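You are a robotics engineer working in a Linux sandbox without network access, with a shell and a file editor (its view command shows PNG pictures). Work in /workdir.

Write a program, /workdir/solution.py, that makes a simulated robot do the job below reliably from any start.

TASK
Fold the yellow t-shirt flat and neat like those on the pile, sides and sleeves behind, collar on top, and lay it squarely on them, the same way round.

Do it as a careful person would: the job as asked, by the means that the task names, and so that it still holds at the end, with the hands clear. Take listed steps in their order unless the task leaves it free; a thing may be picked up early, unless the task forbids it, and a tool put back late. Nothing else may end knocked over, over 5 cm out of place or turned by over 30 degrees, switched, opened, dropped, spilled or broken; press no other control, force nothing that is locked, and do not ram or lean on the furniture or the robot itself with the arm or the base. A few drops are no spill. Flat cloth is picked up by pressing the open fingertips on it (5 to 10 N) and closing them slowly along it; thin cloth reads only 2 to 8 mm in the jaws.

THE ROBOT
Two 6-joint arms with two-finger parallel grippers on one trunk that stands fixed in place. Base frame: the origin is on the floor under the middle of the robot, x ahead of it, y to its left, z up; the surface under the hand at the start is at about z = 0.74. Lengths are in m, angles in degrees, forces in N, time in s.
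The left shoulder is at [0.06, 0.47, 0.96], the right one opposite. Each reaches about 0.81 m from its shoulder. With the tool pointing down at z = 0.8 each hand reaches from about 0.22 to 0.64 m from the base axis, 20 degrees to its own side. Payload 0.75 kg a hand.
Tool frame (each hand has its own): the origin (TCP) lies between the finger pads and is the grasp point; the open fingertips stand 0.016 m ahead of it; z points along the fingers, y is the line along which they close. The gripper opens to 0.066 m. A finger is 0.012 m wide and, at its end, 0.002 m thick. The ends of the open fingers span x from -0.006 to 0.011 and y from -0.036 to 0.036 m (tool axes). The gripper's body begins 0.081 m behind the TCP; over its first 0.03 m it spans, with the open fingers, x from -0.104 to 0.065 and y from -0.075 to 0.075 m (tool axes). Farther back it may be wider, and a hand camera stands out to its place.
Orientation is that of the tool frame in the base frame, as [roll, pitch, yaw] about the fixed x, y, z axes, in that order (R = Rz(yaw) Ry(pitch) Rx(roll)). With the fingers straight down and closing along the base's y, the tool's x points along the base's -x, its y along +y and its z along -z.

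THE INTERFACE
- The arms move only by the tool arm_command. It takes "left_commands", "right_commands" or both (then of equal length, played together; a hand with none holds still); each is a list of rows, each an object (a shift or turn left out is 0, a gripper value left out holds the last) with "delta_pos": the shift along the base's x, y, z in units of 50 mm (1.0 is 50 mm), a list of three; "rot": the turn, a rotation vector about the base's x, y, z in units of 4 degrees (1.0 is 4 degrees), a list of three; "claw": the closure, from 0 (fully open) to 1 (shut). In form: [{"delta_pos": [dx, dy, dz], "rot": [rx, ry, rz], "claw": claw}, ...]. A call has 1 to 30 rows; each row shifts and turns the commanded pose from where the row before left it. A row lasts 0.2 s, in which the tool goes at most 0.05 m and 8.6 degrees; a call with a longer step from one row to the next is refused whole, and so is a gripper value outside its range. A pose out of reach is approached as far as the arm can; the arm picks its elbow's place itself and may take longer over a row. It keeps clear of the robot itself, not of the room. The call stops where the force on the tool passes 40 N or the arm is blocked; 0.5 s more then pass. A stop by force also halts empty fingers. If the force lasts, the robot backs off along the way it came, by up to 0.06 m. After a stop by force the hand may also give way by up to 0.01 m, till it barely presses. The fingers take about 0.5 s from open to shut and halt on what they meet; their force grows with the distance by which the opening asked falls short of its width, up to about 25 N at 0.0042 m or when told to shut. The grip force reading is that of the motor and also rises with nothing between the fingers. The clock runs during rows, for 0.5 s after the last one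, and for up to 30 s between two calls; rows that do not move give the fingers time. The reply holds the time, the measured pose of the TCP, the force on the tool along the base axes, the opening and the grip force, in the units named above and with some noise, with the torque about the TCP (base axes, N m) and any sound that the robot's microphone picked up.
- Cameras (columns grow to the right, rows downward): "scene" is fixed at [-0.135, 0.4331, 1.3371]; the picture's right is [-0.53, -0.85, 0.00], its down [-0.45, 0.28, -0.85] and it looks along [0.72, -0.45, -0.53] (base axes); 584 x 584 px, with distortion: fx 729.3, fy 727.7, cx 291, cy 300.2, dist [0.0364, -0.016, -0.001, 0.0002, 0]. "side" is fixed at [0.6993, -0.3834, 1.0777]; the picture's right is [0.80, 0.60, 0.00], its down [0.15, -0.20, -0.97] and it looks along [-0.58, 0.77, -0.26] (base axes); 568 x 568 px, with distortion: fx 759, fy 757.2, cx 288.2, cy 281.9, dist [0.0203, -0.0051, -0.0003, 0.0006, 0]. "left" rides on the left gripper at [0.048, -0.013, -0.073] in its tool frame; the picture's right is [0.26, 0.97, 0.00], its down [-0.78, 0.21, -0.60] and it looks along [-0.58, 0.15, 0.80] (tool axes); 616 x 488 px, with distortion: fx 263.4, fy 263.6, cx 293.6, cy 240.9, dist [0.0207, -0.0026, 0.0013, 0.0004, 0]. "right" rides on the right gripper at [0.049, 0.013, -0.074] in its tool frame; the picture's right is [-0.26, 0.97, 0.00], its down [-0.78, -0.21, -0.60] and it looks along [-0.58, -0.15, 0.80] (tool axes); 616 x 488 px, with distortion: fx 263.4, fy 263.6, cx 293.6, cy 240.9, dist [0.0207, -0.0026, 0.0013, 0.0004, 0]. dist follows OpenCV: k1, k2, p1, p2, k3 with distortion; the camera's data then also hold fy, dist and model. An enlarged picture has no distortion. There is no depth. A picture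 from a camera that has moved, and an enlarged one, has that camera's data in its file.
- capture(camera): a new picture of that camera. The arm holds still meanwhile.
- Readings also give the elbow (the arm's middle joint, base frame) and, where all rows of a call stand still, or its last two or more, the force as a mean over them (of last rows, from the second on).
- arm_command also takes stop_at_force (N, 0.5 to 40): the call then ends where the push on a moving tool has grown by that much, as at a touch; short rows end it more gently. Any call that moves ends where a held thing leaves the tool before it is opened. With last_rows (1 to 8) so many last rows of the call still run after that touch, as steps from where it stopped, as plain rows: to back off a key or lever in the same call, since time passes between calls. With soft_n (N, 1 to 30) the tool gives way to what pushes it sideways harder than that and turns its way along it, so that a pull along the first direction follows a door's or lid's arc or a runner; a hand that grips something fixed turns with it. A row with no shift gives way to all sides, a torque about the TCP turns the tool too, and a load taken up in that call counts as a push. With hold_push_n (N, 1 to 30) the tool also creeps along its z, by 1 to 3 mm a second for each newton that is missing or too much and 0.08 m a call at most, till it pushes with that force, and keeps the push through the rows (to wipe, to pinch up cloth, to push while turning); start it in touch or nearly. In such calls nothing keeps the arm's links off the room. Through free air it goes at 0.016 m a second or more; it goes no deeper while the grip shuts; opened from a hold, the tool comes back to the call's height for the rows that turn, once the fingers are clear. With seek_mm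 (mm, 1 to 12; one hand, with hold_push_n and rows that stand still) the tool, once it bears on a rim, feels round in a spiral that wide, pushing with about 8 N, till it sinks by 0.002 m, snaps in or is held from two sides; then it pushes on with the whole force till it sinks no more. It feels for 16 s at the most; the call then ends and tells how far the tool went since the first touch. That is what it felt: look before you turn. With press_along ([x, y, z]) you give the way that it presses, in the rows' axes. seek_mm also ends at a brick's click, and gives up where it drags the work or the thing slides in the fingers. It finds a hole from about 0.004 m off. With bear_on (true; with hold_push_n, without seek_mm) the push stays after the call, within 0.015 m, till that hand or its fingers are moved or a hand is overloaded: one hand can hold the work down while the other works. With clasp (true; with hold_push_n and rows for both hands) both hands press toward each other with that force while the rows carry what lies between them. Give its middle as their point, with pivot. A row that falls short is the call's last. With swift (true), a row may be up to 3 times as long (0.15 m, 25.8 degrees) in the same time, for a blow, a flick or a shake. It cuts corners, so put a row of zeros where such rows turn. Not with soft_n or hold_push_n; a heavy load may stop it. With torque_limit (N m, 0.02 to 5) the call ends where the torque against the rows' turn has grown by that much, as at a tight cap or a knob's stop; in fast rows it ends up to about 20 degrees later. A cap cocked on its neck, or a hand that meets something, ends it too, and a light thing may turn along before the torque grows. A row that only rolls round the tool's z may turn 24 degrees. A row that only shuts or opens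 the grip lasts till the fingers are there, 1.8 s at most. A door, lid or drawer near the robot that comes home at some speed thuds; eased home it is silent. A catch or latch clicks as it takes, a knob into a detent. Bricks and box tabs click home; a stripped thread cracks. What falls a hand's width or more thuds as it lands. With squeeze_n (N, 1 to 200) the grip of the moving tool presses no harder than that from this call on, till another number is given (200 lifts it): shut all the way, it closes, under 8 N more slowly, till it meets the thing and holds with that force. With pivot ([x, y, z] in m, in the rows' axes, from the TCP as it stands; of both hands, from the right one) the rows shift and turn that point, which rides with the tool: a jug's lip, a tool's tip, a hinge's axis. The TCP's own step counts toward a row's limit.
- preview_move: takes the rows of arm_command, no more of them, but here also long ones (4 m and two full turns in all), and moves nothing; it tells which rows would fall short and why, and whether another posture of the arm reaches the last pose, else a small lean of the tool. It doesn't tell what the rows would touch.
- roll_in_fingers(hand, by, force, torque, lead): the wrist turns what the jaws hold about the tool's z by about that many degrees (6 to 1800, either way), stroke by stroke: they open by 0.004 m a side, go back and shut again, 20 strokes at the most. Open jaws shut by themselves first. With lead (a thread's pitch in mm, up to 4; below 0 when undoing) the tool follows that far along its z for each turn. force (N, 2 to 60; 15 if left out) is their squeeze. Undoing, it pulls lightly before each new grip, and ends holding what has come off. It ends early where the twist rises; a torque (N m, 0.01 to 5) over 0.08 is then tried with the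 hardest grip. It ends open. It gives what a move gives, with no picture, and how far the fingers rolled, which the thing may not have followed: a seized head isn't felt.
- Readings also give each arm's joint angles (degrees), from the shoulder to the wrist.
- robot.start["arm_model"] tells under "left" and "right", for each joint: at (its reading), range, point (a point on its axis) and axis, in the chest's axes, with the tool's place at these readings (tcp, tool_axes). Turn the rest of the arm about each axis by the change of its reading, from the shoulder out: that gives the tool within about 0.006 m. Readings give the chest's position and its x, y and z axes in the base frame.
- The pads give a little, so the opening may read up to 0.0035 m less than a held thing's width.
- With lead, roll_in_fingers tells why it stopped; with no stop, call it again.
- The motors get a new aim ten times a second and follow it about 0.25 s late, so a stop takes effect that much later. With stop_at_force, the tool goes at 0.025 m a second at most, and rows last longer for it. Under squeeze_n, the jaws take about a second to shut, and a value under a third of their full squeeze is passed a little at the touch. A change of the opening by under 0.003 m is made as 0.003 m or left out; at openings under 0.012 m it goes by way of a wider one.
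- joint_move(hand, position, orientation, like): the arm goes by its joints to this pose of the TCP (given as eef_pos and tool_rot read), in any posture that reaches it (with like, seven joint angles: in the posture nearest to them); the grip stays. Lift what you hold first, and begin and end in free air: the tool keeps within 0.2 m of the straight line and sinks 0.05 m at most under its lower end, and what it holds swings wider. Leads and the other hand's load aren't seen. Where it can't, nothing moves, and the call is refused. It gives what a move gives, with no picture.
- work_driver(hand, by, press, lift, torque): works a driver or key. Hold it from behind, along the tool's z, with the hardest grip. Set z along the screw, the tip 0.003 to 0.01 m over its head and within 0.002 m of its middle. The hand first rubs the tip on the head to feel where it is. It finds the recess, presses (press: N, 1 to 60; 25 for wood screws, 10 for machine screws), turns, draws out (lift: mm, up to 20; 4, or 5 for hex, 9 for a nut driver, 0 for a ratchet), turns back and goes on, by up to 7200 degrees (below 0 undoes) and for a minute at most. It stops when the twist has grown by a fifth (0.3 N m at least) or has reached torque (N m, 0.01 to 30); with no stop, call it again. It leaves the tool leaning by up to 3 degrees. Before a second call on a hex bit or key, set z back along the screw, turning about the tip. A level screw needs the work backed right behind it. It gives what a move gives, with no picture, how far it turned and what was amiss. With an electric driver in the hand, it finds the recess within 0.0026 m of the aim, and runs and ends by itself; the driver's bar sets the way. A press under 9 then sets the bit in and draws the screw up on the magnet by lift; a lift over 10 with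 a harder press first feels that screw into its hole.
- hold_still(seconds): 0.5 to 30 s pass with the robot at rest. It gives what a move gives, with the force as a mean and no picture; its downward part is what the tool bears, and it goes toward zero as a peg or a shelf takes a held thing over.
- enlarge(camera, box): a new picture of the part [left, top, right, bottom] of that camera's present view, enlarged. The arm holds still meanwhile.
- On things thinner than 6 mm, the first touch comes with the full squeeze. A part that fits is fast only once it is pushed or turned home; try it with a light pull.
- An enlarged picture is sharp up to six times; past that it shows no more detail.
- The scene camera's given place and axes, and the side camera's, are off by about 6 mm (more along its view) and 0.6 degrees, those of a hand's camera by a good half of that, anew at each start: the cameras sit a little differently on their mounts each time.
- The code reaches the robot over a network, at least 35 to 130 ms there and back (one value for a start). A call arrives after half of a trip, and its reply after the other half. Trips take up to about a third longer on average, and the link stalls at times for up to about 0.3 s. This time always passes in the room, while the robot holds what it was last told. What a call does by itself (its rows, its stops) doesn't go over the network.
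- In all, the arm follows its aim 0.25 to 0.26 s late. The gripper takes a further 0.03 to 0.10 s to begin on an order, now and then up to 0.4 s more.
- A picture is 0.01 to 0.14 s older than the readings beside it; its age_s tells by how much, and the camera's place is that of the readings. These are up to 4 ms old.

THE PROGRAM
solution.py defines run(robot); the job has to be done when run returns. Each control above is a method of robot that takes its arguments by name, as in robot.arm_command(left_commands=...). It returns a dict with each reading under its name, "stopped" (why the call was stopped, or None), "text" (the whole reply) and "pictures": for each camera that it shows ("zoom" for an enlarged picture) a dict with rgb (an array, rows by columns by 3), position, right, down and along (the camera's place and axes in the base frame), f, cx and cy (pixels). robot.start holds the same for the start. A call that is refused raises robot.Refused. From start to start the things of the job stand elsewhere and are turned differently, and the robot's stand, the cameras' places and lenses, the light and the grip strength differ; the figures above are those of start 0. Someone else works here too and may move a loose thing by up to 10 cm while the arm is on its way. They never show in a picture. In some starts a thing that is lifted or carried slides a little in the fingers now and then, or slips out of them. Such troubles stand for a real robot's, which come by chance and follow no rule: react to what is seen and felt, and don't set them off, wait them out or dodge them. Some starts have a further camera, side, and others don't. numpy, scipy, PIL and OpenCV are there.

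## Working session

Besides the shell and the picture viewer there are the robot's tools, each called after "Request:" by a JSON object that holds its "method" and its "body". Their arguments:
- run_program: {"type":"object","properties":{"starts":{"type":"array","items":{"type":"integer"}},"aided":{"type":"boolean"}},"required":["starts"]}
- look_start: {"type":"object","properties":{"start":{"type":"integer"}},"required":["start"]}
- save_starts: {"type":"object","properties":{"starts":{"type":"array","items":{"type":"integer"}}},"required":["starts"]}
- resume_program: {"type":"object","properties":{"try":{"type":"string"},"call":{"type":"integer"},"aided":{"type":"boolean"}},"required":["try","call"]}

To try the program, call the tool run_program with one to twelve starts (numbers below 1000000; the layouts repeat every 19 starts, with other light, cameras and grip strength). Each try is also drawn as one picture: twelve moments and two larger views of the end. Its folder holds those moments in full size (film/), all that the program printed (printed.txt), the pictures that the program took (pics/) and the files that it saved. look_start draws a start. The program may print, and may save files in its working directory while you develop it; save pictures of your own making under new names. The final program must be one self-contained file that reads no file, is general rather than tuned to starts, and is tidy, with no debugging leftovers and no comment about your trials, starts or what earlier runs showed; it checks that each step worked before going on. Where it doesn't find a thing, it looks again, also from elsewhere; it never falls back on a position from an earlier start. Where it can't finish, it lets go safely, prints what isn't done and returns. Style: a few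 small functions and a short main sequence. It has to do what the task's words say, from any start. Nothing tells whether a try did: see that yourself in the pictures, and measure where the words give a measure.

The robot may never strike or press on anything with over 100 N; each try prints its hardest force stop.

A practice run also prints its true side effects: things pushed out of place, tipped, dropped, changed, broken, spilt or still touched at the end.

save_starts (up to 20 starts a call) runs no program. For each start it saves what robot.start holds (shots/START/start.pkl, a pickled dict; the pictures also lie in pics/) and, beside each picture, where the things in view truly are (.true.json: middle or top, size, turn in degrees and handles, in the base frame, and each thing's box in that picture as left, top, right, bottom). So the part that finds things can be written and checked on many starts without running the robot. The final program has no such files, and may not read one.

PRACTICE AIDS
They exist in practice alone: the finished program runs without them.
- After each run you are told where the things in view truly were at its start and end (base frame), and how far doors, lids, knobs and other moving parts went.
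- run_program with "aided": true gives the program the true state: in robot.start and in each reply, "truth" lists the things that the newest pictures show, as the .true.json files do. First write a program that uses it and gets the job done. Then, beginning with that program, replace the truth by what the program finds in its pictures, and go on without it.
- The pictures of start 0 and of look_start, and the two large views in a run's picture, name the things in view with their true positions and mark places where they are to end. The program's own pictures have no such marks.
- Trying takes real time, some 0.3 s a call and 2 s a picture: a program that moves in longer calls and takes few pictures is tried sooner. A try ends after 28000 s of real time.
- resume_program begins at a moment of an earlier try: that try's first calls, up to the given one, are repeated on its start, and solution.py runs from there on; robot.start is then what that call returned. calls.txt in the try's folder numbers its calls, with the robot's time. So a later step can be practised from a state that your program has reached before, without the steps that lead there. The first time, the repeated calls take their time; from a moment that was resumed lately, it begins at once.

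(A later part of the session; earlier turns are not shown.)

```bash
cd /workdir && cat src/b_steps.py src/z_dev.py src/v1.py src/mk.sh
```

```text
def fit_box(patch, heading):
    """The frame (at its middle), length and width of the rectangle that fits a patch."""
    points = patch.edge[::2]

    def misfit(x):
        return (np.abs(Frame(x, x[2]).local(points)) - x[3:] / 2).max(1)

    turn = min(range(-45, 45, 2), key=lambda t: np.ptp(Frame((0, 0), heading + t).local(points), axis=0).prod())
    start = np.r_[patch.centre, heading + turn, np.ptp(Frame((0, 0), heading + turn).local(points), axis=0)]
    x = least_squares(misfit, start, x_scale=[0.01, 0.01, 2, 0.01, 0.01], loss="soft_l1", f_scale=0.002).x
    return Frame(x, x[2]), x[3], x[4]


def corner(patch, frame, way):
    """The (u, v) of the patch's outermost point in a way."""
    points = frame.local(patch.edge)
    return points[np.argmax(points @ way)]


# ---------------------------------------------------------------- looking

SHIRT_LANES = {"left": 0.2, "right": -0.1}


def scan(arms, lanes):
    """Pictures from three stops along a lane (its y) for each hand named."""
    stops = [(0.33, -12), (0.40, -3), (0.47, 6)]
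    if np.mean([arms.pose[h][0] for h in lanes]) > 0.4:
        stops.reverse()
    return [view for x, lean in stops
            for view in look(arms, {h: pose((x, y, 1.095), -20 * SIDE[h], (lean, 0)) for h, y in lanes.items()})]


def look(arms, key):
    arms.move(key, key, opening=OPEN)
    return [View(arms, h) for h in key]


def find(arms, colour, height, lanes=SHIRT_LANES):
    """The patch of a colour and the views of it; looks from other lanes where it isn't seen whole."""
    views = []
    for shift in (0, -0.08, 0.08):
        views += scan(arms, {h: y + shift for h, y in lanes.items()})
        patch = Patch(arms, views, colour, height)
        if patch.whole:
            return patch, views
    raise Failed("the %s t-shirt isn't in full view" % colour)


def find_open_shirt(arms, sightings):
    """Measure the shirt as it lies open, and with it the hands' own errors."""
    patch, views = find(arms, "yellow", 0.003)
    if not sightings:
        views += look(arms, {h: pose((0.42, 0.07 + 0.23 * SIDE[h], 1.07), -80 * SIDE[h], (2, -10 * SIDE[h])) for h in HANDS})
    shirt = min((fit_shirt(patch, heading) for heading in range(-150, 181, 30)), key=lambda fit: fit[2])[0]
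    sightings.append((shirt, views))
    error = calibrate(arms, sightings)
    patch = Patch(arms, views, "yellow", 0.003)
    shirt, _, misfit = fit_shirt(patch, shirt.heading)
    note("open", shirt=shirt, misfit=misfit, error=error, patch=patch)
    return shirt, patch


def find_pile(arms):
    """The pile's frame, heading toward the collar."""
    patch, _ = find(arms, "red", PILE_HEIGHT - 0.006, {"right": -0.4})
    box, length, width = fit_box(patch, 0)
    heading = box.heading + (90 if width > length else 0)
    folds = PILE_WIDTH / 2, PILE_WIDTH / 2, PILE_LENGTH - LENGTH
    fits = [fit_shirt(patch, h, folds) for h in (heading, heading - 180)]
    note("pile", shirt=box, length=length, width=width, misfit=[f[2] for f in fits], fit=fits[0][0].shifted(0.335, 0), folds=fits[0][1], patch=patch)
    return Frame(box.origin, heading), patch


# ---------------------------------------------------------------- handling

def approach(arms, key, patch, opening, force):
    """Set the fingertips down on the cloth, if it still lies where it was seen."""
    if patch.moved(arms, look(arms, raised(key, 0.08))):
        raise Interrupted("the shirt has been moved")
    arms.move(raised(key, 0.004), opening=opening)
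    arms.trim(key)
    arms.touch(key, force)


def pinch(arms, key, patch, opening, force=5, least=0.0012):
    approach(arms, key, patch, opening, force)
    arms.press(key, force, {"claw": 1})
    note("pinch", widths=[arms.width(h) for h in key], miss=[arms.place(h) - key[h][:3] for h in key])
    if min(arms.width(h) for h in key) < least:
        raise Interrupted("the fingers missed the cloth")


def let_go(arms, hands, opening, away):
    """Open a little, then draw the fingers out up and away."""
    start = {h: arms.pose[h] for h in hands}
    arms.move({h: p + np.r_[0.2 * away, 0, 0, 0, 0] for h, p in start.items()}, step=0.0015, opening=opening)
    arms.move({h: p + np.r_[away, 0.04, 0, 0, 0] for h, p in start.items()},
              {h: p + np.r_[away, 0.1, 0, 0, 0] for h, p in start.items()}, step=0.025)


def slide(arms, patch, start, goal, handles, yaws, opening):
    """Turn and shift the cloth from one frame to another under two lightly pressing hands."""
    def key(part, heights):
        frame = Frame(start.origin + part * (goal.origin - start.origin), start.heading + part * (goal.heading - start.heading))
        taut = 1 + 0.013 * min(1, 4 * part)
        return {h: pose(frame.at(*taut * np.array(handles[h]), heights[h]), frame.heading + yaws[h]) for h in HANDS}

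    approach(arms, key(0, dict.fromkeys(HANDS, patch.height)), patch, opening, 3)
    heights = {h: arms.pose[h][2] - TABLE for h in HANDS}
    count = int(max(abs(goal.heading - start.heading) / 4, np.linalg.norm(goal.origin - start.origin) / 0.02)) + 1
    arms.move(*[key((i + 1) / count, heights) for i in range(count)], hold_push_n=3, press_along=DOWN)
    arms.level(HANDS)
    arms.rise(HANDS, 0.08)


def pat(arms, spots, yaw):
    """Press the cloth flat with the open fingertips, each hand at its spots."""
    keys = [{h: pose(point + [0, 0, up], yaw) for h, point in zip(spots, points)}
            for points in zip(*spots.values()) for up in (0.045, 0.008, 0, 0, 0.035, 0.058)]
    arms.move(keys[0], opening=OPEN)
    arms.move(*keys[1:])


# ---------------------------------------------------------------- the steps

def square_up(arms):
    """Slide the open shirt to where both hands reach its left fold line."""
    goal, sightings = Frame((0.47, 0.07), 35), []
    for _ in range(4):
        shirt, patch = find_open_shirt(arms, sightings)
        middle = shirt.shifted(0.22, 0)
        if np.linalg.norm(middle.origin - goal.origin) < 0.025 and abs(middle.heading - goal.heading) < 6:
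            break
        hem = next(u for u in np.arange(-0.17, 0, 0.005) if middle.at(u, -0.05)[0] > 0.275)
        slide(arms, patch, middle, goal, {"left": (0.09, 0.16), "right": (hem, -0.05)}, {"left": -30, "right": 0}, OPEN)
    return shirt, patch


LAID = Frame((0.60, 0.04), 82)      # the first fold line, when the shirt lies face down
FOLD = 0.092


def fold_first_side(arms, shirt, patch):
    """Lift the shirt by its left fold line and lay it face down, with that side on its back."""
    ends = {"left": 0.403, "right": 0.022}
    half = (ends["left"] - ends["right"]) / 2 + 0.002

    def line(frame, height):
        return {h: pose(frame.at(SIDE[h] * half, 0, height), frame.heading) for h in HANDS}

    pinch(arms, {h: pose(shirt.at(u, FOLD, 0.003), shirt.heading) for h, u in ends.items()}, patch, 0.045, 6, 0.0027)
    start = shirt.at(ends["right"] + half, FOLD)
    arms.move(line(Frame(start + [0.02, -0.07, 0], shirt.heading + 20), 0.145), line(Frame((0.35, 0.07), 75), 0.305),
              line(LAID.shifted(0, 0.385), 0.36), step=0.04)
    arms.trim(line(LAID.shifted(0, 0.385), 0.36), axes=(0, 0, 1), within=0.008)
    note("hang", widths=[arms.width(h) for h in HANDS])
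    arms.move(*[line(LAID.shifted(0, back), height) for back, height in ((0.33, 0.32), (0.03, 0.042), (0, 0.012))], step=0.03)
    note("laid", widths=[arms.width(h) for h in HANDS])
    let_go(arms, HANDS, 0.025, -0.008 * LAID.axes[1])


def fold_second_side(arms):
    """Take the sleeve and the hem's corner and fold that side over the back."""
    patch, _ = find(arms, "yellow", 0.004)
    shirt, folds, misfit = fit_shirt(patch, LAID.heading, [FOLD])
    bite, inset, tip = {"in": (0.034, 0.016, 0), "edge": (0.034, 0.003, 3), "small": (0.024, 0.008, 2)}[V["pinch"]]
    held = {"left": corner(patch, shirt, (0.2, 1)) + (-0.006, -inset), "right": corner(patch, shirt, (-1, 1)) + (0.016, -min(inset, 0.008))}
    note("one side", shirt=shirt, folds=folds, misfit=misfit, held=held, patch=patch)
    fold = np.clip(2 * FOLD - 0.002 - folds[0], 0.08, 0.1) + bite / 2
    end = {"lift": 0.012, "sweep": 0.008, "high": 0.035}[V["release"]]

    def arc(angle):
        across, up = unit(angle)
        return {h: pose(shirt.at(u, fold + (v - fold) * across, 0.004 + 0.8 * (v - fold) * up + end * angle / 180), shirt.heading,
                        -tip * shirt.axes[1]) for h, (u, v) in held.items()}

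    pinch(arms, arc(0), patch, bite)
    arms.move(*[arc(angle) for angle in range(15, 181, 15)], step=0.025)
    note("over", widths=[arms.width(h) for h in HANDS], miss=[arms.place(h) - arms.pose[h][:3] for h in HANDS])
    if V["release"] == "sweep":
        arms.trim(arc(180), axes=(0, 0, 1), within=0.003)
        start = {h: arms.pose[h] for h in HANDS}
        arms.move({h: p + np.r_[-0.003 * shirt.axes[1], 0, 0, 0, 0] for h, p in start.items()}, step=0.0015, opening=0.02)
        arms.move({h: p + np.r_[-0.045 * shirt.axes[1], 0.003, 0, 0, 0] for h, p in start.items()}, step=0.01)
        note("swept", z=[arms.place(h)[2] for h in HANDS])
        arms.rise(HANDS, 0.08)
    else:
        let_go(arms, HANDS, 0.025, -0.02 * shirt.axes[1])
    if V["pat"]:
        strip, patch = find_strip(arms, LAID.heading)
        pat(arms, {"left": [strip.at(u, v) for u, v in ((0.40, -0.045), (0.37, -0.045), (0.335, -0.045), (0.335, -0.01), (0.30, -0.03), (0.30, 0.045), (0.35, 0.045), (0.39, 0.045))],
                   "right": [strip.at(u, v) for u, v in ((0.13, -0.045), (0.07, -0.045), (0.02, -0.045), (0.02, 0.045), (0.05, 0.045), (0.08, 0.045), (0.11, 0.045), (0.15, 0.045))]}, strip.heading)


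def find_strip(arms, heading):
    """The frame at the hem's middle of the shirt with both sides folded in."""
    patch, _ = find(arms, "yellow", 0.006)
    box, length, width = fit_box(patch, heading)
    note("strip", shirt=box, length=length, width=width, patch=patch)
    return box.shifted(-length / 2, 0), patch


def turn_strip(arms):
    """Slide the strip round till its hem is near the robot, between the hands."""
    goal, heading = Frame((0.52, 0.06), 18), LAID.heading
    for _ in range(3):
        strip, patch = find_strip(arms, heading)
        middle = strip.shifted(LENGTH / 2, 0)
        if np.linalg.norm(middle.origin - goal.origin) < 0.03 and abs(middle.heading - goal.heading) < 9:
            break
        slide(arms, patch, middle, goal, {"left": (0.13, 0), "right": (-0.15, 0)}, {"left": -60, "right": -60}, 0.01)
        heading = goal.heading
    return strip, patch


def fold_hem_up(arms, strip, patch):
    """Lift the hem by its corners, which draws the collar near, and lay it just short of the collar."""
    corners = {h: corner(patch, strip, (-1, SIDE[h])) for h in HANDS}
    held = {h: c + (V["hem_in"], -0.016 * SIDE[h]) for h, c in corners.items()}

    def hem(u, height, tip=0):
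        return {h: in_reach(h, pose(strip.at(u + held[h][0], held[h][1], height), strip.heading - 90 * SIDE[h],
                                    np.array([tip, -25 * SIDE[h]]) @ strip.axes)) for h in HANDS}

    pinch(arms, hem(0, 0.003, V["hem_tip"]), patch, 0.036)
    arms.move(hem(0.012, 0.115), hem(0, 0.255), hem(0, 0.255), step=0.04)
    seen = strip.local(Patch(arms, [View(arms, h) for h in HANDS], "yellow", 0.005).edge)
    collar = seen[np.abs(seen[:, 1]) < 0.08, 0].max()
    note("hem up", collar=collar, corners=corners, widths=[arms.width(h) for h in HANDS], z=[arms.place(h)[2] for h in HANDS])
    end = collar - 0.057 - V["hem_in"]
    arms.move(*[hem(end - short, height) for short, height in ((0.2, 0.215), (0.135, 0.185), (0.075, 0.14), (0.02, 0.07), (0, 0.025))], step=0.028)
    note("hem over", widths=[arms.width(h) for h in HANDS], miss=[arms.place(h) - arms.pose[h][:3] for h in HANDS])
    let_go(arms, HANDS, 0.025, 0.022 * strip.axes[0])


def find_parcel(arms, heading):
    patch, _ = find(arms, "yellow", 0.012)
    box, length, width = fit_box(patch, heading)
    note("parcel", shirt=box, length=length, width=width, patch=patch)
    return box, length, patch


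def lay_on_pile(arms, heading):
    """Lift the parcel by its fold, set its collar on the pile's and draw it over, face up."""
    parcel, length, patch = find_parcel(arms, heading)
    arms.move({"left": pose((0.36, 0.3, 1.05), -20)})
    pat(arms, {"right": [parcel.at(0.015 - length / 2, v, 0) for v in (-0.048, -0.02, 0.015, 0.048)]}, parcel.heading)
    pile, _ = find_pile(arms)
    parcel, length, patch = find_parcel(arms, heading)
    arms.move({"left": pose((0.36, 0.3, 1.05), -20)})

    def held(u, height, tip):
        return {"right": pose(parcel.at(u - length / 2, 0, height), parcel.heading - 90, tip * parcel.axes[0])}

    def over(u, height):
        return {"right": pose(pile.at(u, 0, PILE_HEIGHT + height), pile.heading + 90)}

    pinch(arms, held(0.018, 0.01, 15), patch, 0.05, 4, 0.004)
    arms.move(held(0.048, 0.115, 10), held(0.1, 0.285, 0), step=0.03)
    note("parcel up", widths=arms.width("right"))
    arms.move(over(0.135, 0.23), step=0.04)
    note("above pile", widths=arms.width("right"))
    end = 0.027 - length / 2
    arms.move(over(0.11, 0.19), over(0.015, 0.11), over(end + 0.02, 0.034), over(end, 0.014), step=0.025)
    note("on pile", miss=arms.place("right") - arms.pose["right"][:3])
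    let_go(arms, ["right"], 0.035, -0.025 * pile.axes[0])
    return pile


def check_result(arms, pile):
    patch, _ = find(arms, "yellow", PILE_HEIGHT + 0.012, {"right": pile.origin[1]})
    box, length, width = fit_box(patch, pile.heading)
    note("result", shirt=box, length=length, width=width, off=pile.local(box.origin), turn=box.heading - pile.heading, patch=patch)


def run(robot):
    arms = Arms(robot)
    shirt, patch = square_up(arms)
    fold_first_side(arms, shirt, patch)
    fold_second_side(arms)
    strip, patch = turn_strip(arms)
    fold_hem_up(arms, strip, patch)
    pile = lay_on_pile(arms, strip.heading)
    check_result(arms, pile)


# ================================================================ dev hooks
import time, pickle, traceback
np.set_printoptions(precision=4, suppress=True, linewidth=200)
V = {}
STARTS = {(-0.135, 0.433, 1.337): 0, (0.104, -0.346, 1.463): 1, (0.295, 0.436, 1.262): 2, (0.626, 0.333, 1.431): 3, (0.745, -0.169, 1.359): 4, (0.698, 0.015, 1.47): 5, (0.296, 0.51, 1.328): 6, (-0.202, 0.481, 1.74): 7, (0.699, -0.052, 1.463): 8, (-0.073, 0.449, 1.241): 9, (0.745, 0.256, 1.363): 10, (0.75, 0.187, 1.454): 11, (0.647, 0.498, 1.273): 12, (0.768, 0.128, 1.384): 13, (-0.015, 0.282, 1.442): 14, (0.724, 0.203, 1.372): 15, (-0.164, -0.468, 1.236): 16, (0.592, 0.421, 1.353): 17, (0.786, 0.131, 1.397): 18, (-0.153, 0.357, 1.328): 19, (0.739, 0.252, 1.375): 20, (0.647, 0.19, 1.41): 21, (0.741, -0.275, 1.35): 22, (0.729, -0.186, 1.401): 23, (0.671, -0.462, 1.378): 24, (0.709, -0.184, 1.435): 25, (0.696, 0.234, 1.448): 26, (0.739, -0.128, 1.428): 27, (0.63, 0.427, 1.291): 28, (0.698, -0.374, 1.247): 29, (0.63, -0.318, 1.339): 30, (0.32, 0.558, 1.271): 31, (0.763, 0.085, 1.392): 32, (0.61, -0.315, 1.464): 33, (0.697, 0.106, 1.44): 34, (-0.019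, -0.347, 1.444): 35, (-0.086, 0.422, 1.265): 36, (0.638, 0.364, 1.422): 37, (0.087, -0.34, 1.39): 38}
_log = open('log.txt', 'w')
_print = print
def print(*a): _print(*a, file=_log, flush=True)
DEV = {'n': 0, 'calls': 0, 'short': []}
_vi, _pi, _ai, _send = View.__init__, Patch.__init__, Arms.__init__, Arms.send
class Spy:
    def __init__(s, robot): s.robot = robot; s.start = robot.start
    def __getattr__(s, k):
        f = getattr(s.robot, k)
        def g(**kw):
            r = f(**kw); DEV['calls'] += 1; DEV['last'] = r
            if 'truth' in r and r['truth']: DEV['truth'] = r['truth']
            if k == 'arm_command':
                for l in r['text'].split('\n'):
                    if l.strip() and not l.startswith(('t:', 'left_', 'right_', 'chest', 'left joints', 'right joints', 'pictures', 'truth')): print('   NOTE', l[:240])
            return r
        return g
def _view(s, arms, hand):
    _vi(s, arms, hand); s.rgb = DEV['last']['pictures'][hand]['rgb']
def _patch(s, arms, views, colour, height):
    _pi(s, arms, views, colour, height); s.views = views
def _arms(s, robot):
    _ai(s, Spy(robot)); DEV['arms'] = s
View.__init__, Patch.__init__, Arms.__init__ = _view, _patch, _arms
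def ortho(patch, frame, half, res=0.001):
    arms = DEV['arms']; u, v = np.meshgrid(np.arange(half, -half, -res), np.arange(half, -half, -res), indexing='ij')
    X = np.dstack([frame.origin + np.dstack([u, v]) @ frame.axes, u * 0 + TABLE + patch.height])
    acc = np.zeros(u.shape + (3,)); W = np.zeros(u.shape) + 1e-12
    for w in patch.views:
        place, F = w.camera(arms.error[w.hand]); d = X - place; c = d @ F.T; a = c[..., :2] / np.maximum(c[..., 2:], 1e-3)
        r2 = np.minimum((a * a).sum(2), 4)[..., None]; px = np.clip(a * (1 + w.dist[0] * r2 + w.dist[1] * r2 * r2) * w.lens[[0, 1], [0, 1]] + w.lens[:2, 2], -9, 9999).astype(np.float32)
        ok = cv2.erode((w.colour['yellow'] | w.colour['red'] | w.other['red'] | (w.rgb.max(2) > 90)).astype(np.uint8), np.ones((3, 3)))
        k = cv2.remap(ok.astype(np.float32), px, None, cv2.INTER_LINEAR) ** 8 * (d[..., 2] ** 2 / (d * d).sum(2)) ** 24
        acc += k[..., None] * cv2.remap(w.rgb, px, None, cv2.INTER_CUBIC); W += k
    return (acc / W[..., None]).clip(0, 255).astype(np.uint8)[:, :, ::-1].copy()
def fmt(v):
    if isinstance(v, Frame): return '(%.3f %.3f %.1f)' % (*v.origin, v.heading)
    if isinstance(v, dict): return fmt(list(v.values()))
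    return str(np.round(np.array(v, float), 4).tolist()).replace(' ', '')
SNAP = ('hang', 'laid', 'over', 'hem up', 'hem over', 'parcel up', 'above pile', 'on pile')
def note(tag, patch=None, **k):
    arms = DEV['arms']; DEV['n'] += 1
    print('#%d t%.0f %s:' % (DEV['calls'], arms.now['t'], tag), *['%s=%s' % (a, fmt(b)) for a, b in k.items()])
    if tag == 'open': print('   ERR', fmt(arms.error))
    for t in DEV.get('truth', []):
        if 'yellow' in t['name'] and (patch is not None and patch.colour == 'yellow' or tag == 'hem up'): print('   TRUE', fmt(t['own_corners'][:2]), 'neck', fmt(t['neck']), 'top', t['top_z'])
    if patch is not None:
        small = tag in ('pile', 'parcel', 'result'); half, res = (0.16, 0.0008) if small else (0.3, 0.0015)
        f = Frame(patch.centre, k['shirt'].heading); im = ortho(patch, f, half, res)
        for q in ((half - f.local(patch.edge[::3])) / res).astype(int):
            if 0 <= q.min() and q.max() < len(im): im[q[0], q[1]] = (255, 255, 0)
        cv2.imwrite('map_%02d_%s.png' % (DEV['n'], tag.replace(' ', '_')), im)
    if tag in SNAP:
        for cam in ('scene', 'side'):
            if cam in arms.robot.start['pictures']: cv2.imwrite('cam_%s_%02d_%s.jpg' % (cam, DEV['n'], tag.replace(' ', '_')), arms.robot.capture(camera=cam)['pictures'][cam]['rgb'][:, :, ::-1])
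_run = run
def run(robot):
    t0 = time.time()
    try: DEV['start'] = STARTS.get(tuple(round(float(x), 3) for x in robot.start['pictures']['scene']['position']))
    except Exception: DEV['start'] = None
    if 'variants' in globals(): V.update(variants(DEV['start']))
    print('V', V)
    try: (dev_run if 'dev_run' in globals() else _run)(robot)
    except Exception as e: print(traceback.format_exc()[-1500:]); _print('EXC', repr(e)[:100])
    print('wall %.0f' % (time.time() - t0))
def variants(n):
    S=[0,1,3,4,5,6,9,10,12,14,16,17]; i=S.index(n) if n in S else 0
    return dict(pinch=['in','edge','small'][i%3],release=['lift','sweep','high','sweep'][i//3],pat=i>=9,hem_in=[0.008,0.004,0.02,0.008][i%4],hem_tip=[7,4,0,3][i%4])
#!/bin/bash
cd /workdir/src; cat a_base.py b_steps.py z_dev.py $@ > ../solution.py; python -c "import ast;ast.parse(open('/workdir/solution.py').read())"
```

Request:
{"method": "run_program", "body": {"starts": [0,1,3,4,5,6,9,10,12,14,16,17], "aided": true}}

```text
start 0: the program ran to its end; ended at 190 s after 166 calls; force stops 0; side effects: none; picture: runs/020_start0/film.png
truly, at the start (base frame, m): yellow t-shirt middle [0.449, 0.121, 0.742], its own corners (two of the hem, then the upper outer ends) [[0.229, 0.302, 0.742], [0.207, -0.03, 0.742], [0.547, -0.139, 0.743], [0.58, 0.365, 0.743]], the middle of its top edge [0.652, 0.107, 0.742], 100% lying open
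truly, at the end (base frame, m): yellow t-shirt middle [0.515, -0.371, 0.8], its own corners (two of the hem, then the upper outer ends) [[0.586, -0.326, 0.791], [0.629, -0.42, 0.783], [0.521, -0.3, 0.808], [0.566, -0.424, 0.806]], the middle of its top edge [0.629, -0.354, 0.782], 25% lying open; folded red t-shirt middle [0.517, -0.366, 0.771], turned -92.0 degrees; folded teal t-shirt middle [0.515, -0.365, 0.75], turned -95.0 degrees

start 1: the program ran to its end; ended at 167 s after 152 calls; force stops 0; side effects: vt shirt is still touched; picture: runs/020_start1/film.png
truly, at the start (base frame, m): yellow t-shirt middle [0.471, 0.036, 0.742], its own corners (two of the hem, then the upper outer ends) [[0.315, 0.274, 0.742], [0.195, -0.036, 0.742], [0.487, -0.241, 0.743], [0.669, 0.23, 0.743]], the middle of its top edge [0.66, -0.038, 0.742], 100% lying open; folded red t-shirt middle [0.488, -0.464, 0.771], turned -95.0 degrees; folded teal t-shirt middle [0.486, -0.466, 0.75], turned -98.0 degrees
truly, at the end (base frame, m): yellow t-shirt middle [0.457, 0.046, 0.751], its own corners (two of the hem, then the upper outer ends) [[0.572, 0.034, 0.747], [0.535, 0.123, 0.75], [0.505, 0.0, 0.75], [0.465, 0.115, 0.75]], the middle of its top edge [0.57, 0.077, 0.742], 27% lying open
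EXC Interrupted('the fingers missed the cloth')

start 3: the program ran to its end; ended at 134 s after 128 calls; force stops 0; side effects: vt shirt is still touched; picture: runs/020_start3/film.png
truly, at the start (base frame, m): yellow t-shirt middle [0.473, 0.047, 0.742], its own corners (two of the hem, then the upper outer ends) [[0.234, 0.202, 0.742], [0.25, -0.13, 0.742], [0.6, -0.199, 0.743], [0.575, 0.305, 0.743]], the middle of its top edge [0.676, 0.057, 0.742], 100% lying open; folded red t-shirt middle [0.419, -0.474, 0.771], turned -108.0 degrees; folded teal t-shirt middle [0.417, -0.47, 0.75], turned -110.0 degrees
truly, at the end (base frame, m): yellow t-shirt middle [0.307, -0.035, 0.751], its own corners (two of the hem, then the upper outer ends) [[0.392, -0.037, 0.769], [0.347, 0.046, 0.759], [0.367, -0.062, 0.751], [0.341, 0.042, 0.745]], the middle of its top edge [0.435, 0.001, 0.742], 32% lying open; folded teal t-shirt middle [0.417, -0.47, 0.75], turned -110.0 degrees; folded red t-shirt middle [0.419, -0.474, 0.771], turned -108.0 degrees
EXC Interrupted('a pose was out of reach')

start 4: the program ran to its end; ended at 158 s after 155 calls; force stops 0; side effects: vt shirt is still touched; picture: runs/020_start4/film.png
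truly, at the start (base frame, m): yellow t-shirt middle [0.452, 0.077, 0.742], its own corners (two of the hem, then the upper outer ends) [[0.234, 0.26, 0.742], [0.209, -0.072, 0.742], [0.548, -0.184, 0.743], [0.585, 0.32, 0.743]], the middle of its top edge [0.654, 0.061, 0.742], 100% lying open
truly, at the end (base frame, m): yellow t-shirt middle [0.468, 0.044, 0.751], its own corners (two of the hem, then the upper outer ends) [[0.561, 0.052, 0.748], [0.532, 0.118, 0.751], [0.518, 0.008, 0.75], [0.494, 0.12, 0.745]], the middle of its top edge [0.587, 0.078, 0.742], 29% lying open; folded teal t-shirt middle [0.512, -0.345, 0.75], turned -66.0 degrees; folded red t-shirt middle [0.516, -0.344, 0.771], turned -63.0 degrees
EXC Interrupted('the fingers missed the cloth')

start 5: the program ran to its end; ended at 201 s after 176 calls; force stops 0; side effects: none; picture: runs/020_start5/film.png
truly, at the start (base frame, m): yellow t-shirt middle [0.461, -0.064, 0.742], its own corners (two of the hem, then the upper outer ends) [[0.253, 0.131, 0.742], [0.21, -0.199, 0.742], [0.542, -0.329, 0.743], [0.607, 0.171, 0.743]], the middle of its top edge [0.662, -0.09, 0.742], 100% lying open
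truly, at the end (base frame, m): yellow t-shirt middle [0.528, -0.501, 0.801], its own corners (two of the hem, then the upper outer ends) [[0.583, -0.493, 0.783], [0.582, -0.557, 0.793], [0.58, -0.435, 0.789], [0.584, -0.535, 0.816]], the middle of its top edge [0.616, -0.472, 0.783], 24% lying open; folded red t-shirt middle [0.525, -0.506, 0.771], turned -81.0 degrees; folded teal t-shirt middle [0.524, -0.498, 0.75], turned -84.0 degrees

start 6: the program ran to its end; ended at 203 s after 173 calls; force stops 0; side effects: none; picture: runs/020_start6/film.png
truly, at the start (base frame, m): yellow t-shirt middle [0.447, -0.054, 0.742], its own corners (two of the hem, then the upper outer ends) [[0.211, 0.105, 0.742], [0.221, -0.228, 0.742], [0.57, -0.303, 0.743], [0.554, 0.202, 0.743]], the middle of its top edge [0.65, -0.048, 0.742], 100% lying open
truly, at the end (base frame, m): yellow t-shirt middle [0.447, -0.49, 0.799], its own corners (two of the hem, then the upper outer ends) [[0.537, -0.474, 0.79], [0.472, -0.568, 0.795], [0.495, -0.459, 0.804], [0.477, -0.563, 0.806]], the middle of its top edge [0.521, -0.519, 0.783], 25% lying open; folded red t-shirt middle [0.458, -0.489, 0.771], turned -108.0 degrees; folded teal t-shirt middle [0.457, -0.484, 0.75], turned -111.0 degrees

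start 9: the program ran to its end; ended at 158 s after 147 calls; force stops 0; side effects: vt shirt is still touched; picture: runs/020_start9/film.png
truly, at the start (base frame, m): yellow t-shirt middle [0.438, -0.007, 0.742], its own corners (two of the hem, then the upper outer ends) [[0.207, 0.16, 0.742], [0.206, -0.173, 0.742], [0.552, -0.26, 0.743], [0.553, 0.245, 0.743]], the middle of its top edge [0.641, -0.008, 0.742], 100% lying open; folded red t-shirt middle [0.435, -0.484, 0.771], turned -84.0 degrees; folded teal t-shirt middle [0.436, -0.477, 0.75], turned -86.0 degrees
truly, at the end (base frame, m): yellow t-shirt middle [0.456, 0.064, 0.753], its own corners (two of the hem, then the upper outer ends) [[0.515, 0.054, 0.783], [0.522, 0.098, 0.782], [0.471, 0.01, 0.756], [0.483, 0.128, 0.746]], the middle of its top edge [0.565, 0.074, 0.742], 24% lying open
EXC Interrupted('the fingers missed the cloth')

start 10: the program ran to its end; ended at 177 s after 166 calls; force stops 0; side effects: none; picture: runs/020_start10/film.png
truly, at the start (base frame, m): yellow t-shirt middle [0.424, 0.115, 0.742], its own corners (two of the hem, then the upper outer ends) [[0.181, 0.265, 0.742], [0.205, -0.067, 0.742], [0.557, -0.128, 0.743], [0.521, 0.375, 0.743]], the middle of its top edge [0.627, 0.13, 0.742], 100% lying open; folded red t-shirt middle [0.33, -0.399, 0.771], turned -86.0 degrees; folded teal t-shirt middle [0.331, -0.394, 0.75], turned -89.0 degrees
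truly, at the end (base frame, m): yellow t-shirt middle [0.344, -0.409, 0.798], its own corners (two of the hem, then the upper outer ends) [[0.411, -0.381, 0.783], [0.424, -0.472, 0.783], [0.337, -0.34, 0.796], [0.4, -0.469, 0.811]], the middle of its top edge [0.454, -0.413, 0.76], 24% lying open; folded red t-shirt middle [0.33, -0.399, 0.771], turned -86.0 degrees; folded teal t-shirt middle [0.331, -0.394, 0.75], turned -89.0 degrees

start 12: the program ran to its end; ended at 166 s after 170 calls; force stops 0; side effects: vt shirt is still touched; picture: runs/020_start12/film.png
truly, at the start (base frame, m): yellow t-shirt middle [0.414, -0.043, 0.742], its own corners (two of the hem, then the upper outer ends) [[0.186, 0.128, 0.742], [0.179, -0.205, 0.742], [0.524, -0.298, 0.743], [0.534, 0.207, 0.743]], the middle of its top edge [0.617, -0.047, 0.742], 100% lying open; folded red t-shirt middle [0.433, -0.473, 0.771], turned -66.0 degrees; folded teal t-shirt middle [0.43, -0.472, 0.75], turned -68.0 degrees
truly, at the end (base frame, m): yellow t-shirt middle [0.468, 0.031, 0.751], its own corners (two of the hem, then the upper outer ends) [[0.575, 0.053, 0.745], [0.539, 0.12, 0.755], [0.51, -0.024, 0.754], [0.477, 0.107, 0.746]], the middle of its top edge [0.58, 0.066, 0.742], 27% lying open
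EXC Interrupted('the fingers missed the cloth')

start 14: the program ran to its end; ended at 172 s after 163 calls; force stops 0; side effects: vt shirt is still touched; picture: runs/020_start14/film.png
truly, at the start (base frame, m): yellow t-shirt middle [0.443, 0.045, 0.742], its own corners (two of the hem, then the upper outer ends) [[0.223, 0.226, 0.742], [0.202, -0.106, 0.742], [0.542, -0.214, 0.743], [0.574, 0.29, 0.743]], the middle of its top edge [0.646, 0.033, 0.742], 100% lying open; folded red t-shirt middle [0.423, -0.443, 0.771], turned -114.0 degrees; folded teal t-shirt middle [0.421, -0.434, 0.75], turned -117.0 degrees
truly, at the end (base frame, m): yellow t-shirt middle [0.455, 0.063, 0.751], its own corners (two of the hem, then the upper outer ends) [[0.555, 0.047, 0.75], [0.549, 0.113, 0.753], [0.495, 0.022, 0.756], [0.466, 0.134, 0.752]], the middle of its top edge [0.567, 0.1, 0.742], 27% lying open
EXC Interrupted('the fingers missed the cloth')

start 16: the program ran to its end; ended at 220 s after 181 calls; force stops 0; side effects: none; picture: runs/020_start16/film.png
truly, at the start (base frame, m): yellow t-shirt middle [0.464, -0.076, 0.742], its own corners (two of the hem, then the upper outer ends) [[0.248, 0.11, 0.742], [0.219, -0.222, 0.742], [0.557, -0.337, 0.743], [0.6, 0.166, 0.743]], the middle of its top edge [0.666, -0.093, 0.742], 100% lying open; folded red t-shirt middle [0.445, -0.492, 0.771], turned -79.0 degrees; folded teal t-shirt middle [0.445, -0.482, 0.75], turned -81.0 degrees
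truly, at the end (base frame, m): yellow t-shirt middle [0.449, -0.497, 0.799], its own corners (two of the hem, then the upper outer ends) [[0.544, -0.429, 0.792], [0.577, -0.542, 0.781], [0.435, -0.435, 0.797], [0.497, -0.534, 0.814]], the middle of its top edge [0.556, -0.482, 0.798], 24% lying open; folded red t-shirt middle [0.445, -0.492, 0.771], turned -79.0 degrees; folded teal t-shirt middle [0.445, -0.482, 0.75], turned -81.0 degrees

start 17: the program ran to its end; ended at 191 s after 167 calls; force stops 0; side effects: vt shirt is still touched; picture: runs/020_start17/film.png
truly, at the start (base frame, m): yellow t-shirt middle [0.469, 0.026, 0.742], its own corners (two of the hem, then the upper outer ends) [[0.316, 0.268, 0.742], [0.192, -0.041, 0.742], [0.48, -0.25, 0.743], [0.67, 0.217, 0.743]], the middle of its top edge [0.657, -0.05, 0.742], 100% lying open; folded red t-shirt middle [0.502, -0.394, 0.771], turned -76.0 degrees; folded teal t-shirt middle [0.501, -0.385, 0.75], turned -79.0 degrees
truly, at the end (base frame, m): yellow t-shirt middle [0.458, 0.042, 0.751], its own corners (two of the hem, then the upper outer ends) [[0.57, 0.036, 0.745], [0.537, 0.111, 0.756], [0.512, -0.004, 0.75], [0.467, 0.114, 0.745]], the middle of its top edge [0.571, 0.069, 0.742], 27% lying open; folded teal t-shirt middle [0.501, -0.385, 0.75], turned -79.0 degrees; folded red t-shirt middle [0.502, -0.394, 0.771], turned -76.0 degrees
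EXC Interrupted('the fingers missed the cloth')
```

```bash
cd /workdir && for s in 0 5 1; do echo == $s; cut -c1-260 runs/020_start$s/log.txt | grep -v ERR | head -70; done; cat dev/maps.py
```

```text
== 0
V {'pinch': 'in', 'release': 'lift', 'pat': False, 'hem_in': 0.008, 'hem_tip': 7}
#12 t8 open: shirt=(0.220 0.135 -4.0) misfit=0.0021 error=0.0026
   TRUE [[0.229,0.302,0.742],[0.207,-0.03,0.742]] neck [0.652,0.107,0.742] top 0.748
#31 t27 open: shirt=(0.280 -0.044 32.1) misfit=0.004 error=0.0042
   TRUE [[0.19,0.097,0.742],[0.369,-0.182,0.742]] neck [0.641,0.191,0.742] top 0.747
#39 t41 pinch: widths=[0.0034,0.0076] miss=[[0.0022,-0.0037,0.0015],[0.0017,0.0021,0.0027]]
#41 t46 hang: widths=[0.0034,0.0031]
#44 t50 laid: widths=[0.0034,0.0031]
#57 t61 one side: shirt=(0.501 -0.165 79.8) folds=[0.0825] misfit=0.0054 held=[[0.327,0.2398],[0.0184,0.1538]]
   TRUE [[0.499,-0.156,0.748],[0.337,-0.131,0.742]] neck [0.56,0.268,0.742] top 0.76
#65 t75 pinch: widths=[0.0022,0.0059] miss=[[0.0003,-0.0003,0.001],[0.0014,0.0002,0.0012]]
#66 t80 over: widths=[0.0022,0.0025] miss=[[-0.0025,0.0009,-0.0026],[-0.0066,-0.0041,-0.0033]]
#79 t91 strip: shirt=(0.521 0.051 80.4) length=0.4296 width=0.1728
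   TRUE [[0.494,-0.16,0.748],[0.417,-0.152,0.75]] neck [0.536,0.266,0.742] top 0.774
#97 t109 strip: shirt=(0.518 0.064 21.9) length=0.4319 width=0.1706
   TRUE [[0.32,-0.032,0.748],[0.286,0.035,0.751]] neck [0.705,0.159,0.742] top 0.774
#104 t119 pinch: widths=[0.005,0.0036] miss=[[-0.0023,0.0,0.0086],[0.0009,-0.0004,0.0068]]
#107 t121 hem up: collar=0.296 corners=[[0.0005,0.091],[0.0068,-0.0862]] widths=[0.005,0.0034] z=[0.9747,0.9745]
   TRUE [[0.331,-0.043,0.991],[0.293,0.047,0.988]] neck [0.57,0.098,0.742] top 0.996
#110 t125 hem over: widths=[0.005,0.0034] miss=[[-0.0059,0.0023,-0.0063],[-0.0071,-0.0016,-0.007]]
#123 t135 parcel: shirt=(0.484 0.055 19.5) length=0.2038 width=0.1762
   TRUE [[0.584,0.074,0.749],[0.536,0.152,0.772]] neck [0.571,0.1,0.742] top 0.782
#132 t151 pile: shirt=(0.512 -0.367 -2.7) length=0.2073 width=0.175 misfit=[0.0067,0.0067] fit=(0.511 -0.354 -2.8) folds=[0.101,0.0775,-0.232]
#141 t157 parcel: shirt=(0.487 0.080 0.6) length=0.2068 width=0.173
   TRUE [[0.584,0.054,0.748],[0.586,0.14,0.752]] neck [0.582,0.09,0.742] top 0.778
#149 t169 pinch: widths=[0.0056] miss=[[-0.0024,0.003,-0.0017]]
#150 t172 parcel up: widths=0.0053
#153 t178 above pile: widths=0.0045
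#156 t182 on pile: miss=[0.0003,-0.0057,-0.0032]
#166 t190 result: shirt=(0.528 -0.382 0.0) length=0.2115 width=0.1746 off=[0.0166,-0.0146] turn=2.6922
   TRUE [[0.586,-0.326,0.791],[0.629,-0.42,0.783]] neck [0.629,-0.354,0.782] top 0.828
wall 1921
== 5
V {'pinch': 'edge', 'release': 'sweep', 'pat': False, 'hem_in': 0.008, 'hem_tip': 7}
#12 t8 open: shirt=(0.226 -0.029 -7.7) misfit=0.0023 error=0.0024
   TRUE [[0.253,0.131,0.742],[0.21,-0.199,0.742]] neck [0.662,-0.09,0.742] top 0.749
#32 t29 open: shirt=(0.282 -0.054 33.8) misfit=0.0033 error=0.0031
   TRUE [[0.192,0.078,0.742],[0.383,-0.195,0.742]] neck [0.643,0.186,0.742] top 0.749
#40 t43 pinch: widths=[0.004,0.004] miss=[[0.0027,-0.0018,-0.0002],[0.0022,0.004,0.0008]]
#42 t48 hang: widths=[0.0036,0.0038]
#45 t52 laid: widths=[0.0038,0.0042]
#58 t63 one side: shirt=(0.484 -0.152 79.1) folds=[0.0916] misfit=0.0061 held=[[0.3277,0.251],[0.0219,0.1656]]
   TRUE [[0.513,-0.159,0.748],[0.325,-0.119,0.742]] neck [0.56,0.271,0.742] top 0.759
#67 t74 pinch: widths=[0.0019,0.0021] miss=[[0.0005,-0.0008,-0.0012],[0.0031,0.0022,-0.0016]]
#68 t80 over: widths=[0.0019,0.0019] miss=[[-0.0048,-0.0,-0.0048],[-0.0058,-0.0031,-0.0045]]
#74 t85 swept: z=[0.7507,0.7586]
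#84 t93 strip: shirt=(0.525 0.060 73.3) length=0.4303 width=0.1841
   TRUE [[0.491,-0.161,0.748],[0.441,-0.131,0.755]] neck [0.582,0.262,0.742] top 0.773
#102 t112 strip: shirt=(0.513 0.055 20.4) length=0.4305 width=0.1789
   TRUE [[0.319,-0.053,0.748],[0.312,0.005,0.755]] neck [0.713,0.13,0.742] top 0.774
#114 t126 pinch: widths=[0.0023,0.0029] miss=[[-0.0007,-0.0026,-0.0002],[0.0039,0.0025,0.0076]]
#117 t129 hem up: collar=0.2974 corners=[[0.0047,0.0898],[0.0037,-0.0912]] widths=[0.0021,0.0027] z=[0.9771,0.9776]
   TRUE [[0.344,-0.058,0.988],[0.315,0.009,0.977]] neck [0.578,0.07,0.742] top 0.989
#120 t133 hem over: widths=[0.0021,0.0029] miss=[[-0.0086,0.0049,-0.005],[-0.0075,-0.0005,-0.0033]]
#133 t143 parcel: shirt=(0.476 0.043 19.6) length=0.2176 width=0.1805
   TRUE [[0.574,0.032,0.751],[0.51,0.141,0.749]] neck [0.581,0.076,0.742] top 0.784
#142 t158 pile: shirt=(0.515 -0.501 9.0) length=0.2085 width=0.1734 misfit=[0.0056,0.0077] fit=(0.515 -0.482 8.6) folds=[0.1052,0.0685,-0.2288]
#151 t164 parcel: shirt=(0.470 0.045 20.7) length=0.2242 width=0.1874
   TRUE [[0.574,0.031,0.75],[0.506,0.142,0.749]] neck [0.58,0.076,0.742] top 0.782
#159 t180 pinch: widths=[0.0072] miss=[[0.0013,0.0026,-0.0067]]
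#160 t182 parcel up: widths=0.007
#163 t188 above pile: widths=0.0061
#166 t192 on pile: miss=[-0.0013,0.0024,-0.0038]
#176 t201 result: shirt=(0.532 -0.505 1.2) length=0.221 width=0.175 off=[0.0165,-0.0072] turn=-7.8686
   TRUE [[0.583,-0.493,0.783],[0.582,-0.557,0.793]] neck [0.616,-0.472,0.783] top 0.84
wall 1849
== 1
V {'pinch': 'edge', 'release': 'lift', 'pat': False, 'hem_in': 0.004, 'hem_tip': 4}
#12 t8 open: shirt=(0.253 0.116 -20.8) misfit=0.0022 error=0.0027
   TRUE [[0.315,0.274,0.742],[0.195,-0.036,0.742]] neck [0.66,-0.038,0.742] top 0.749
#31 t28 open: shirt=(0.277 -0.042 31.1) misfit=0.0062 error=0.004
   TRUE [[0.192,0.102,0.742],[0.372,-0.177,0.742]] neck [0.646,0.185,0.742] top 0.749
#40 t44 pinch: widths=[0.0058,0.0082] miss=[[0.0034,-0.0018,-0.0018],[0.0024,0.0015,-0.0016]]
#42 t48 hang: widths=[0.005,0.0038]
#45 t53 laid: widths=[0.0054,0.0038]
#58 t64 one side: shirt=(0.496 -0.153 81.4) folds=[0.0881] misfit=0.0052 held=[[0.3309,0.2523],[0.0211,0.1595]]
   TRUE [[0.513,-0.152,0.757],[0.33,-0.121,0.742]] neck [0.556,0.278,0.742] top 0.761
#67 t74 pinch: widths=[0.0022,0.0024] miss=[[0.0018,-0.0012,-0.0033],[0.0041,-0.0003,-0.001]]
#68 t80 over: widths=[0.002,0.0024] miss=[[-0.0073,0.002,-0.0064],[-0.0059,-0.0018,-0.0039]]
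#81 t90 strip: shirt=(0.507 0.061 81.7) length=0.4282 width=0.1844
   TRUE [[0.499,-0.154,0.757],[0.436,-0.136,0.757]] neck [0.538,0.275,0.742] top 0.762
#99 t109 strip: shirt=(0.514 0.056 20.8) length=0.4299 width=0.1804
   TRUE [[0.319,-0.044,0.758],[0.304,0.017,0.756]] neck [0.712,0.134,0.742] top 0.761
#108 t120 pinch: widths=[0.0041,0.0026] miss=[[0.0059,-0.0012,0.0001],[0.0037,0.0004,0.0026]]
#111 t122 hem up: collar=0.2883 corners=[[0.0067,0.0939],[0.0028,-0.0908]] widths=[0.0038,0.0026] z=[0.976,0.9766]
   TRUE [[0.336,-0.046,0.998],[0.313,0.035,0.997]] neck [0.569,0.077,0.742] top 0.999
#114 t126 hem over: widths=[0.0038,0.0026] miss=[[-0.0086,0.0024,-0.0071],[-0.008,-0.0002,-0.0098]]
#127 t136 parcel: shirt=(0.469 0.042 18.3) length=0.2128 width=0.183
   TRUE [[0.573,0.034,0.751],[0.537,0.124,0.748]] neck [0.57,0.077,0.742] top 0.775
#136 t151 pile: shirt=(0.483 -0.464 -4.6) length=0.2083 width=0.1736 misfit=[0.0056,0.0071] fit=(0.486 -0.448 -5.4) folds=[0.1039,0.0698,-0.2291]
#145 t157 parcel: shirt=(0.466 0.043 18.5) length=0.219 width=0.1821
   TRUE [[0.573,0.034,0.75],[0.536,0.124,0.75]] neck [0.57,0.077,0.742] top 0.779
#152 t167 pinch: widths=[0.0037] miss=[[0.0008,0.0005,-0.006]]
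Traceback (most recent call last):
  File "solution.py", line 691, in run
    try: (dev_run if 'dev_run' in globals() else _run)(robot)
         ~~~~~~~~~~~~~~~~~~~~~~~~~~~~~~~~~~~~~~~~~~~~~^^^^^^^
  File "solution.py", line 620, in run
    pile = lay_on_pile(arms, strip.heading)
  File "solution.py", line 595, in lay_on_pile
    pinch(arms, held(0.018, 0.01, 15), patch, 0.05, 4, 0.004)
    ~~~~~^^^^^^^^^^^^^^^^^^^^^^^^^^^^^^^^^^^^^^^^^^^^^^^^^^^^
  File "solution.py", line 427, in pinch
    raise Interrupted("the fingers missed the cloth")
<run_path>.Interrupted: the fingers missed the cloth

wall 1604
# usage: maps.py run pattern[,pattern] size [starts] [T]
import sys,glob,cv2,numpy as np,os
runs=sorted(glob.glob('/workdir/runs/'+sys.argv[1]+'_*'),key=lambda p:int(p.split('start')[1])); size=int(sys.argv[3])
if len(sys.argv)>4 and sys.argv[4]!='-': runs=[r for r in runs if r.split('start')[1] in sys.argv[4].split(',')]
R=[]
for r in runs:
    ims=[]
    for pat in sys.argv[2].split(','):
        pat,_,i=pat.partition(':'); fs=sorted(glob.glob(r+'/*'+pat+'*.*g'))
        if i: fs=fs[int(i):][:1]
        for f in fs or [None]:
            im=cv2.resize(cv2.imread(f),(size,size),interpolation=cv2.INTER_AREA) if f else np.zeros((size,size,3),np.uint8)
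            cv2.putText(im,r.split('start')[1]+' '+(os.path.basename(f)[4:-4] if f else ''),(3,12),0,0.42,(0,255,0),1); ims.append(im)
    R.append(ims)
n=max(map(len,R)); R=[r+[r[0]*0]*(n-len(r)) for r in R]
if n==1 and len(R)>4:
    c=4; F=[r[0] for r in R]; F+=[F[0]*0]*(-len(F)%c); M=np.vstack([np.hstack(F[i:i+c]) for i in range(0,len(F),c)])
elif len(R)>n: M=np.hstack([np.vstack(r) for r in R])
else: M=np.vstack([np.hstack(r) for r in R])
cv2.imwrite('/workdir/pics/m.png',M); print(M.shape)
```

View /workdir/runs/020_start0/film.png

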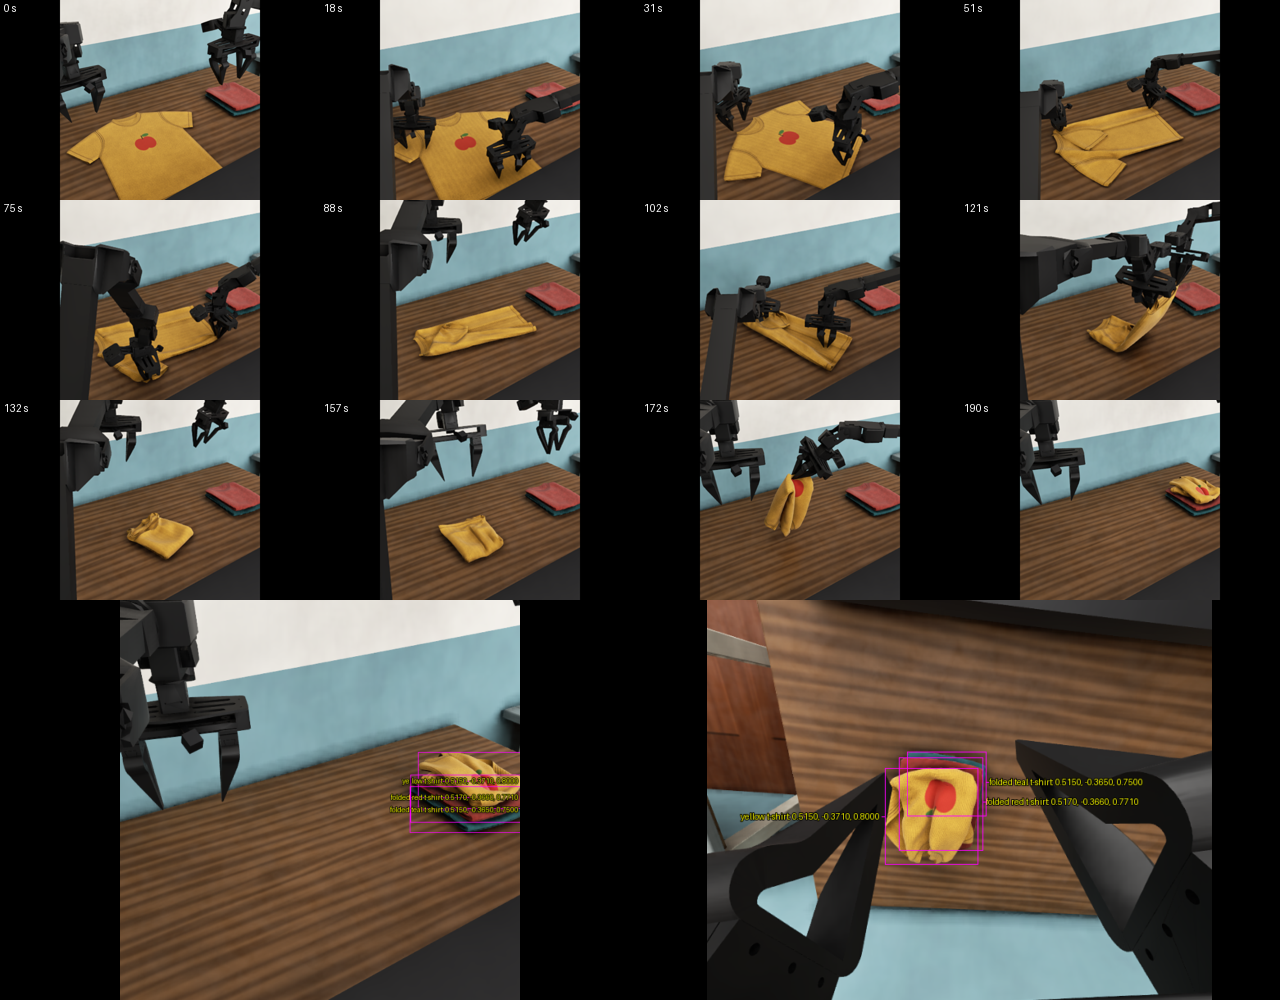

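```bash
cd /workdir && python dev/maps.py 020 one_side,strip:0,strip:-1,parcel:0,parcel:1,result 300 0,1,3,4,5,6 && cp pics/m.png pics/m1.png && python dev/maps.py 020 one_side,strip:0,strip:-1,parcel:0,parcel:1,result 300 9,10,12,14,16,17
```

```text
(1800, 1800, 3)
(1800, 1800, 3)
```

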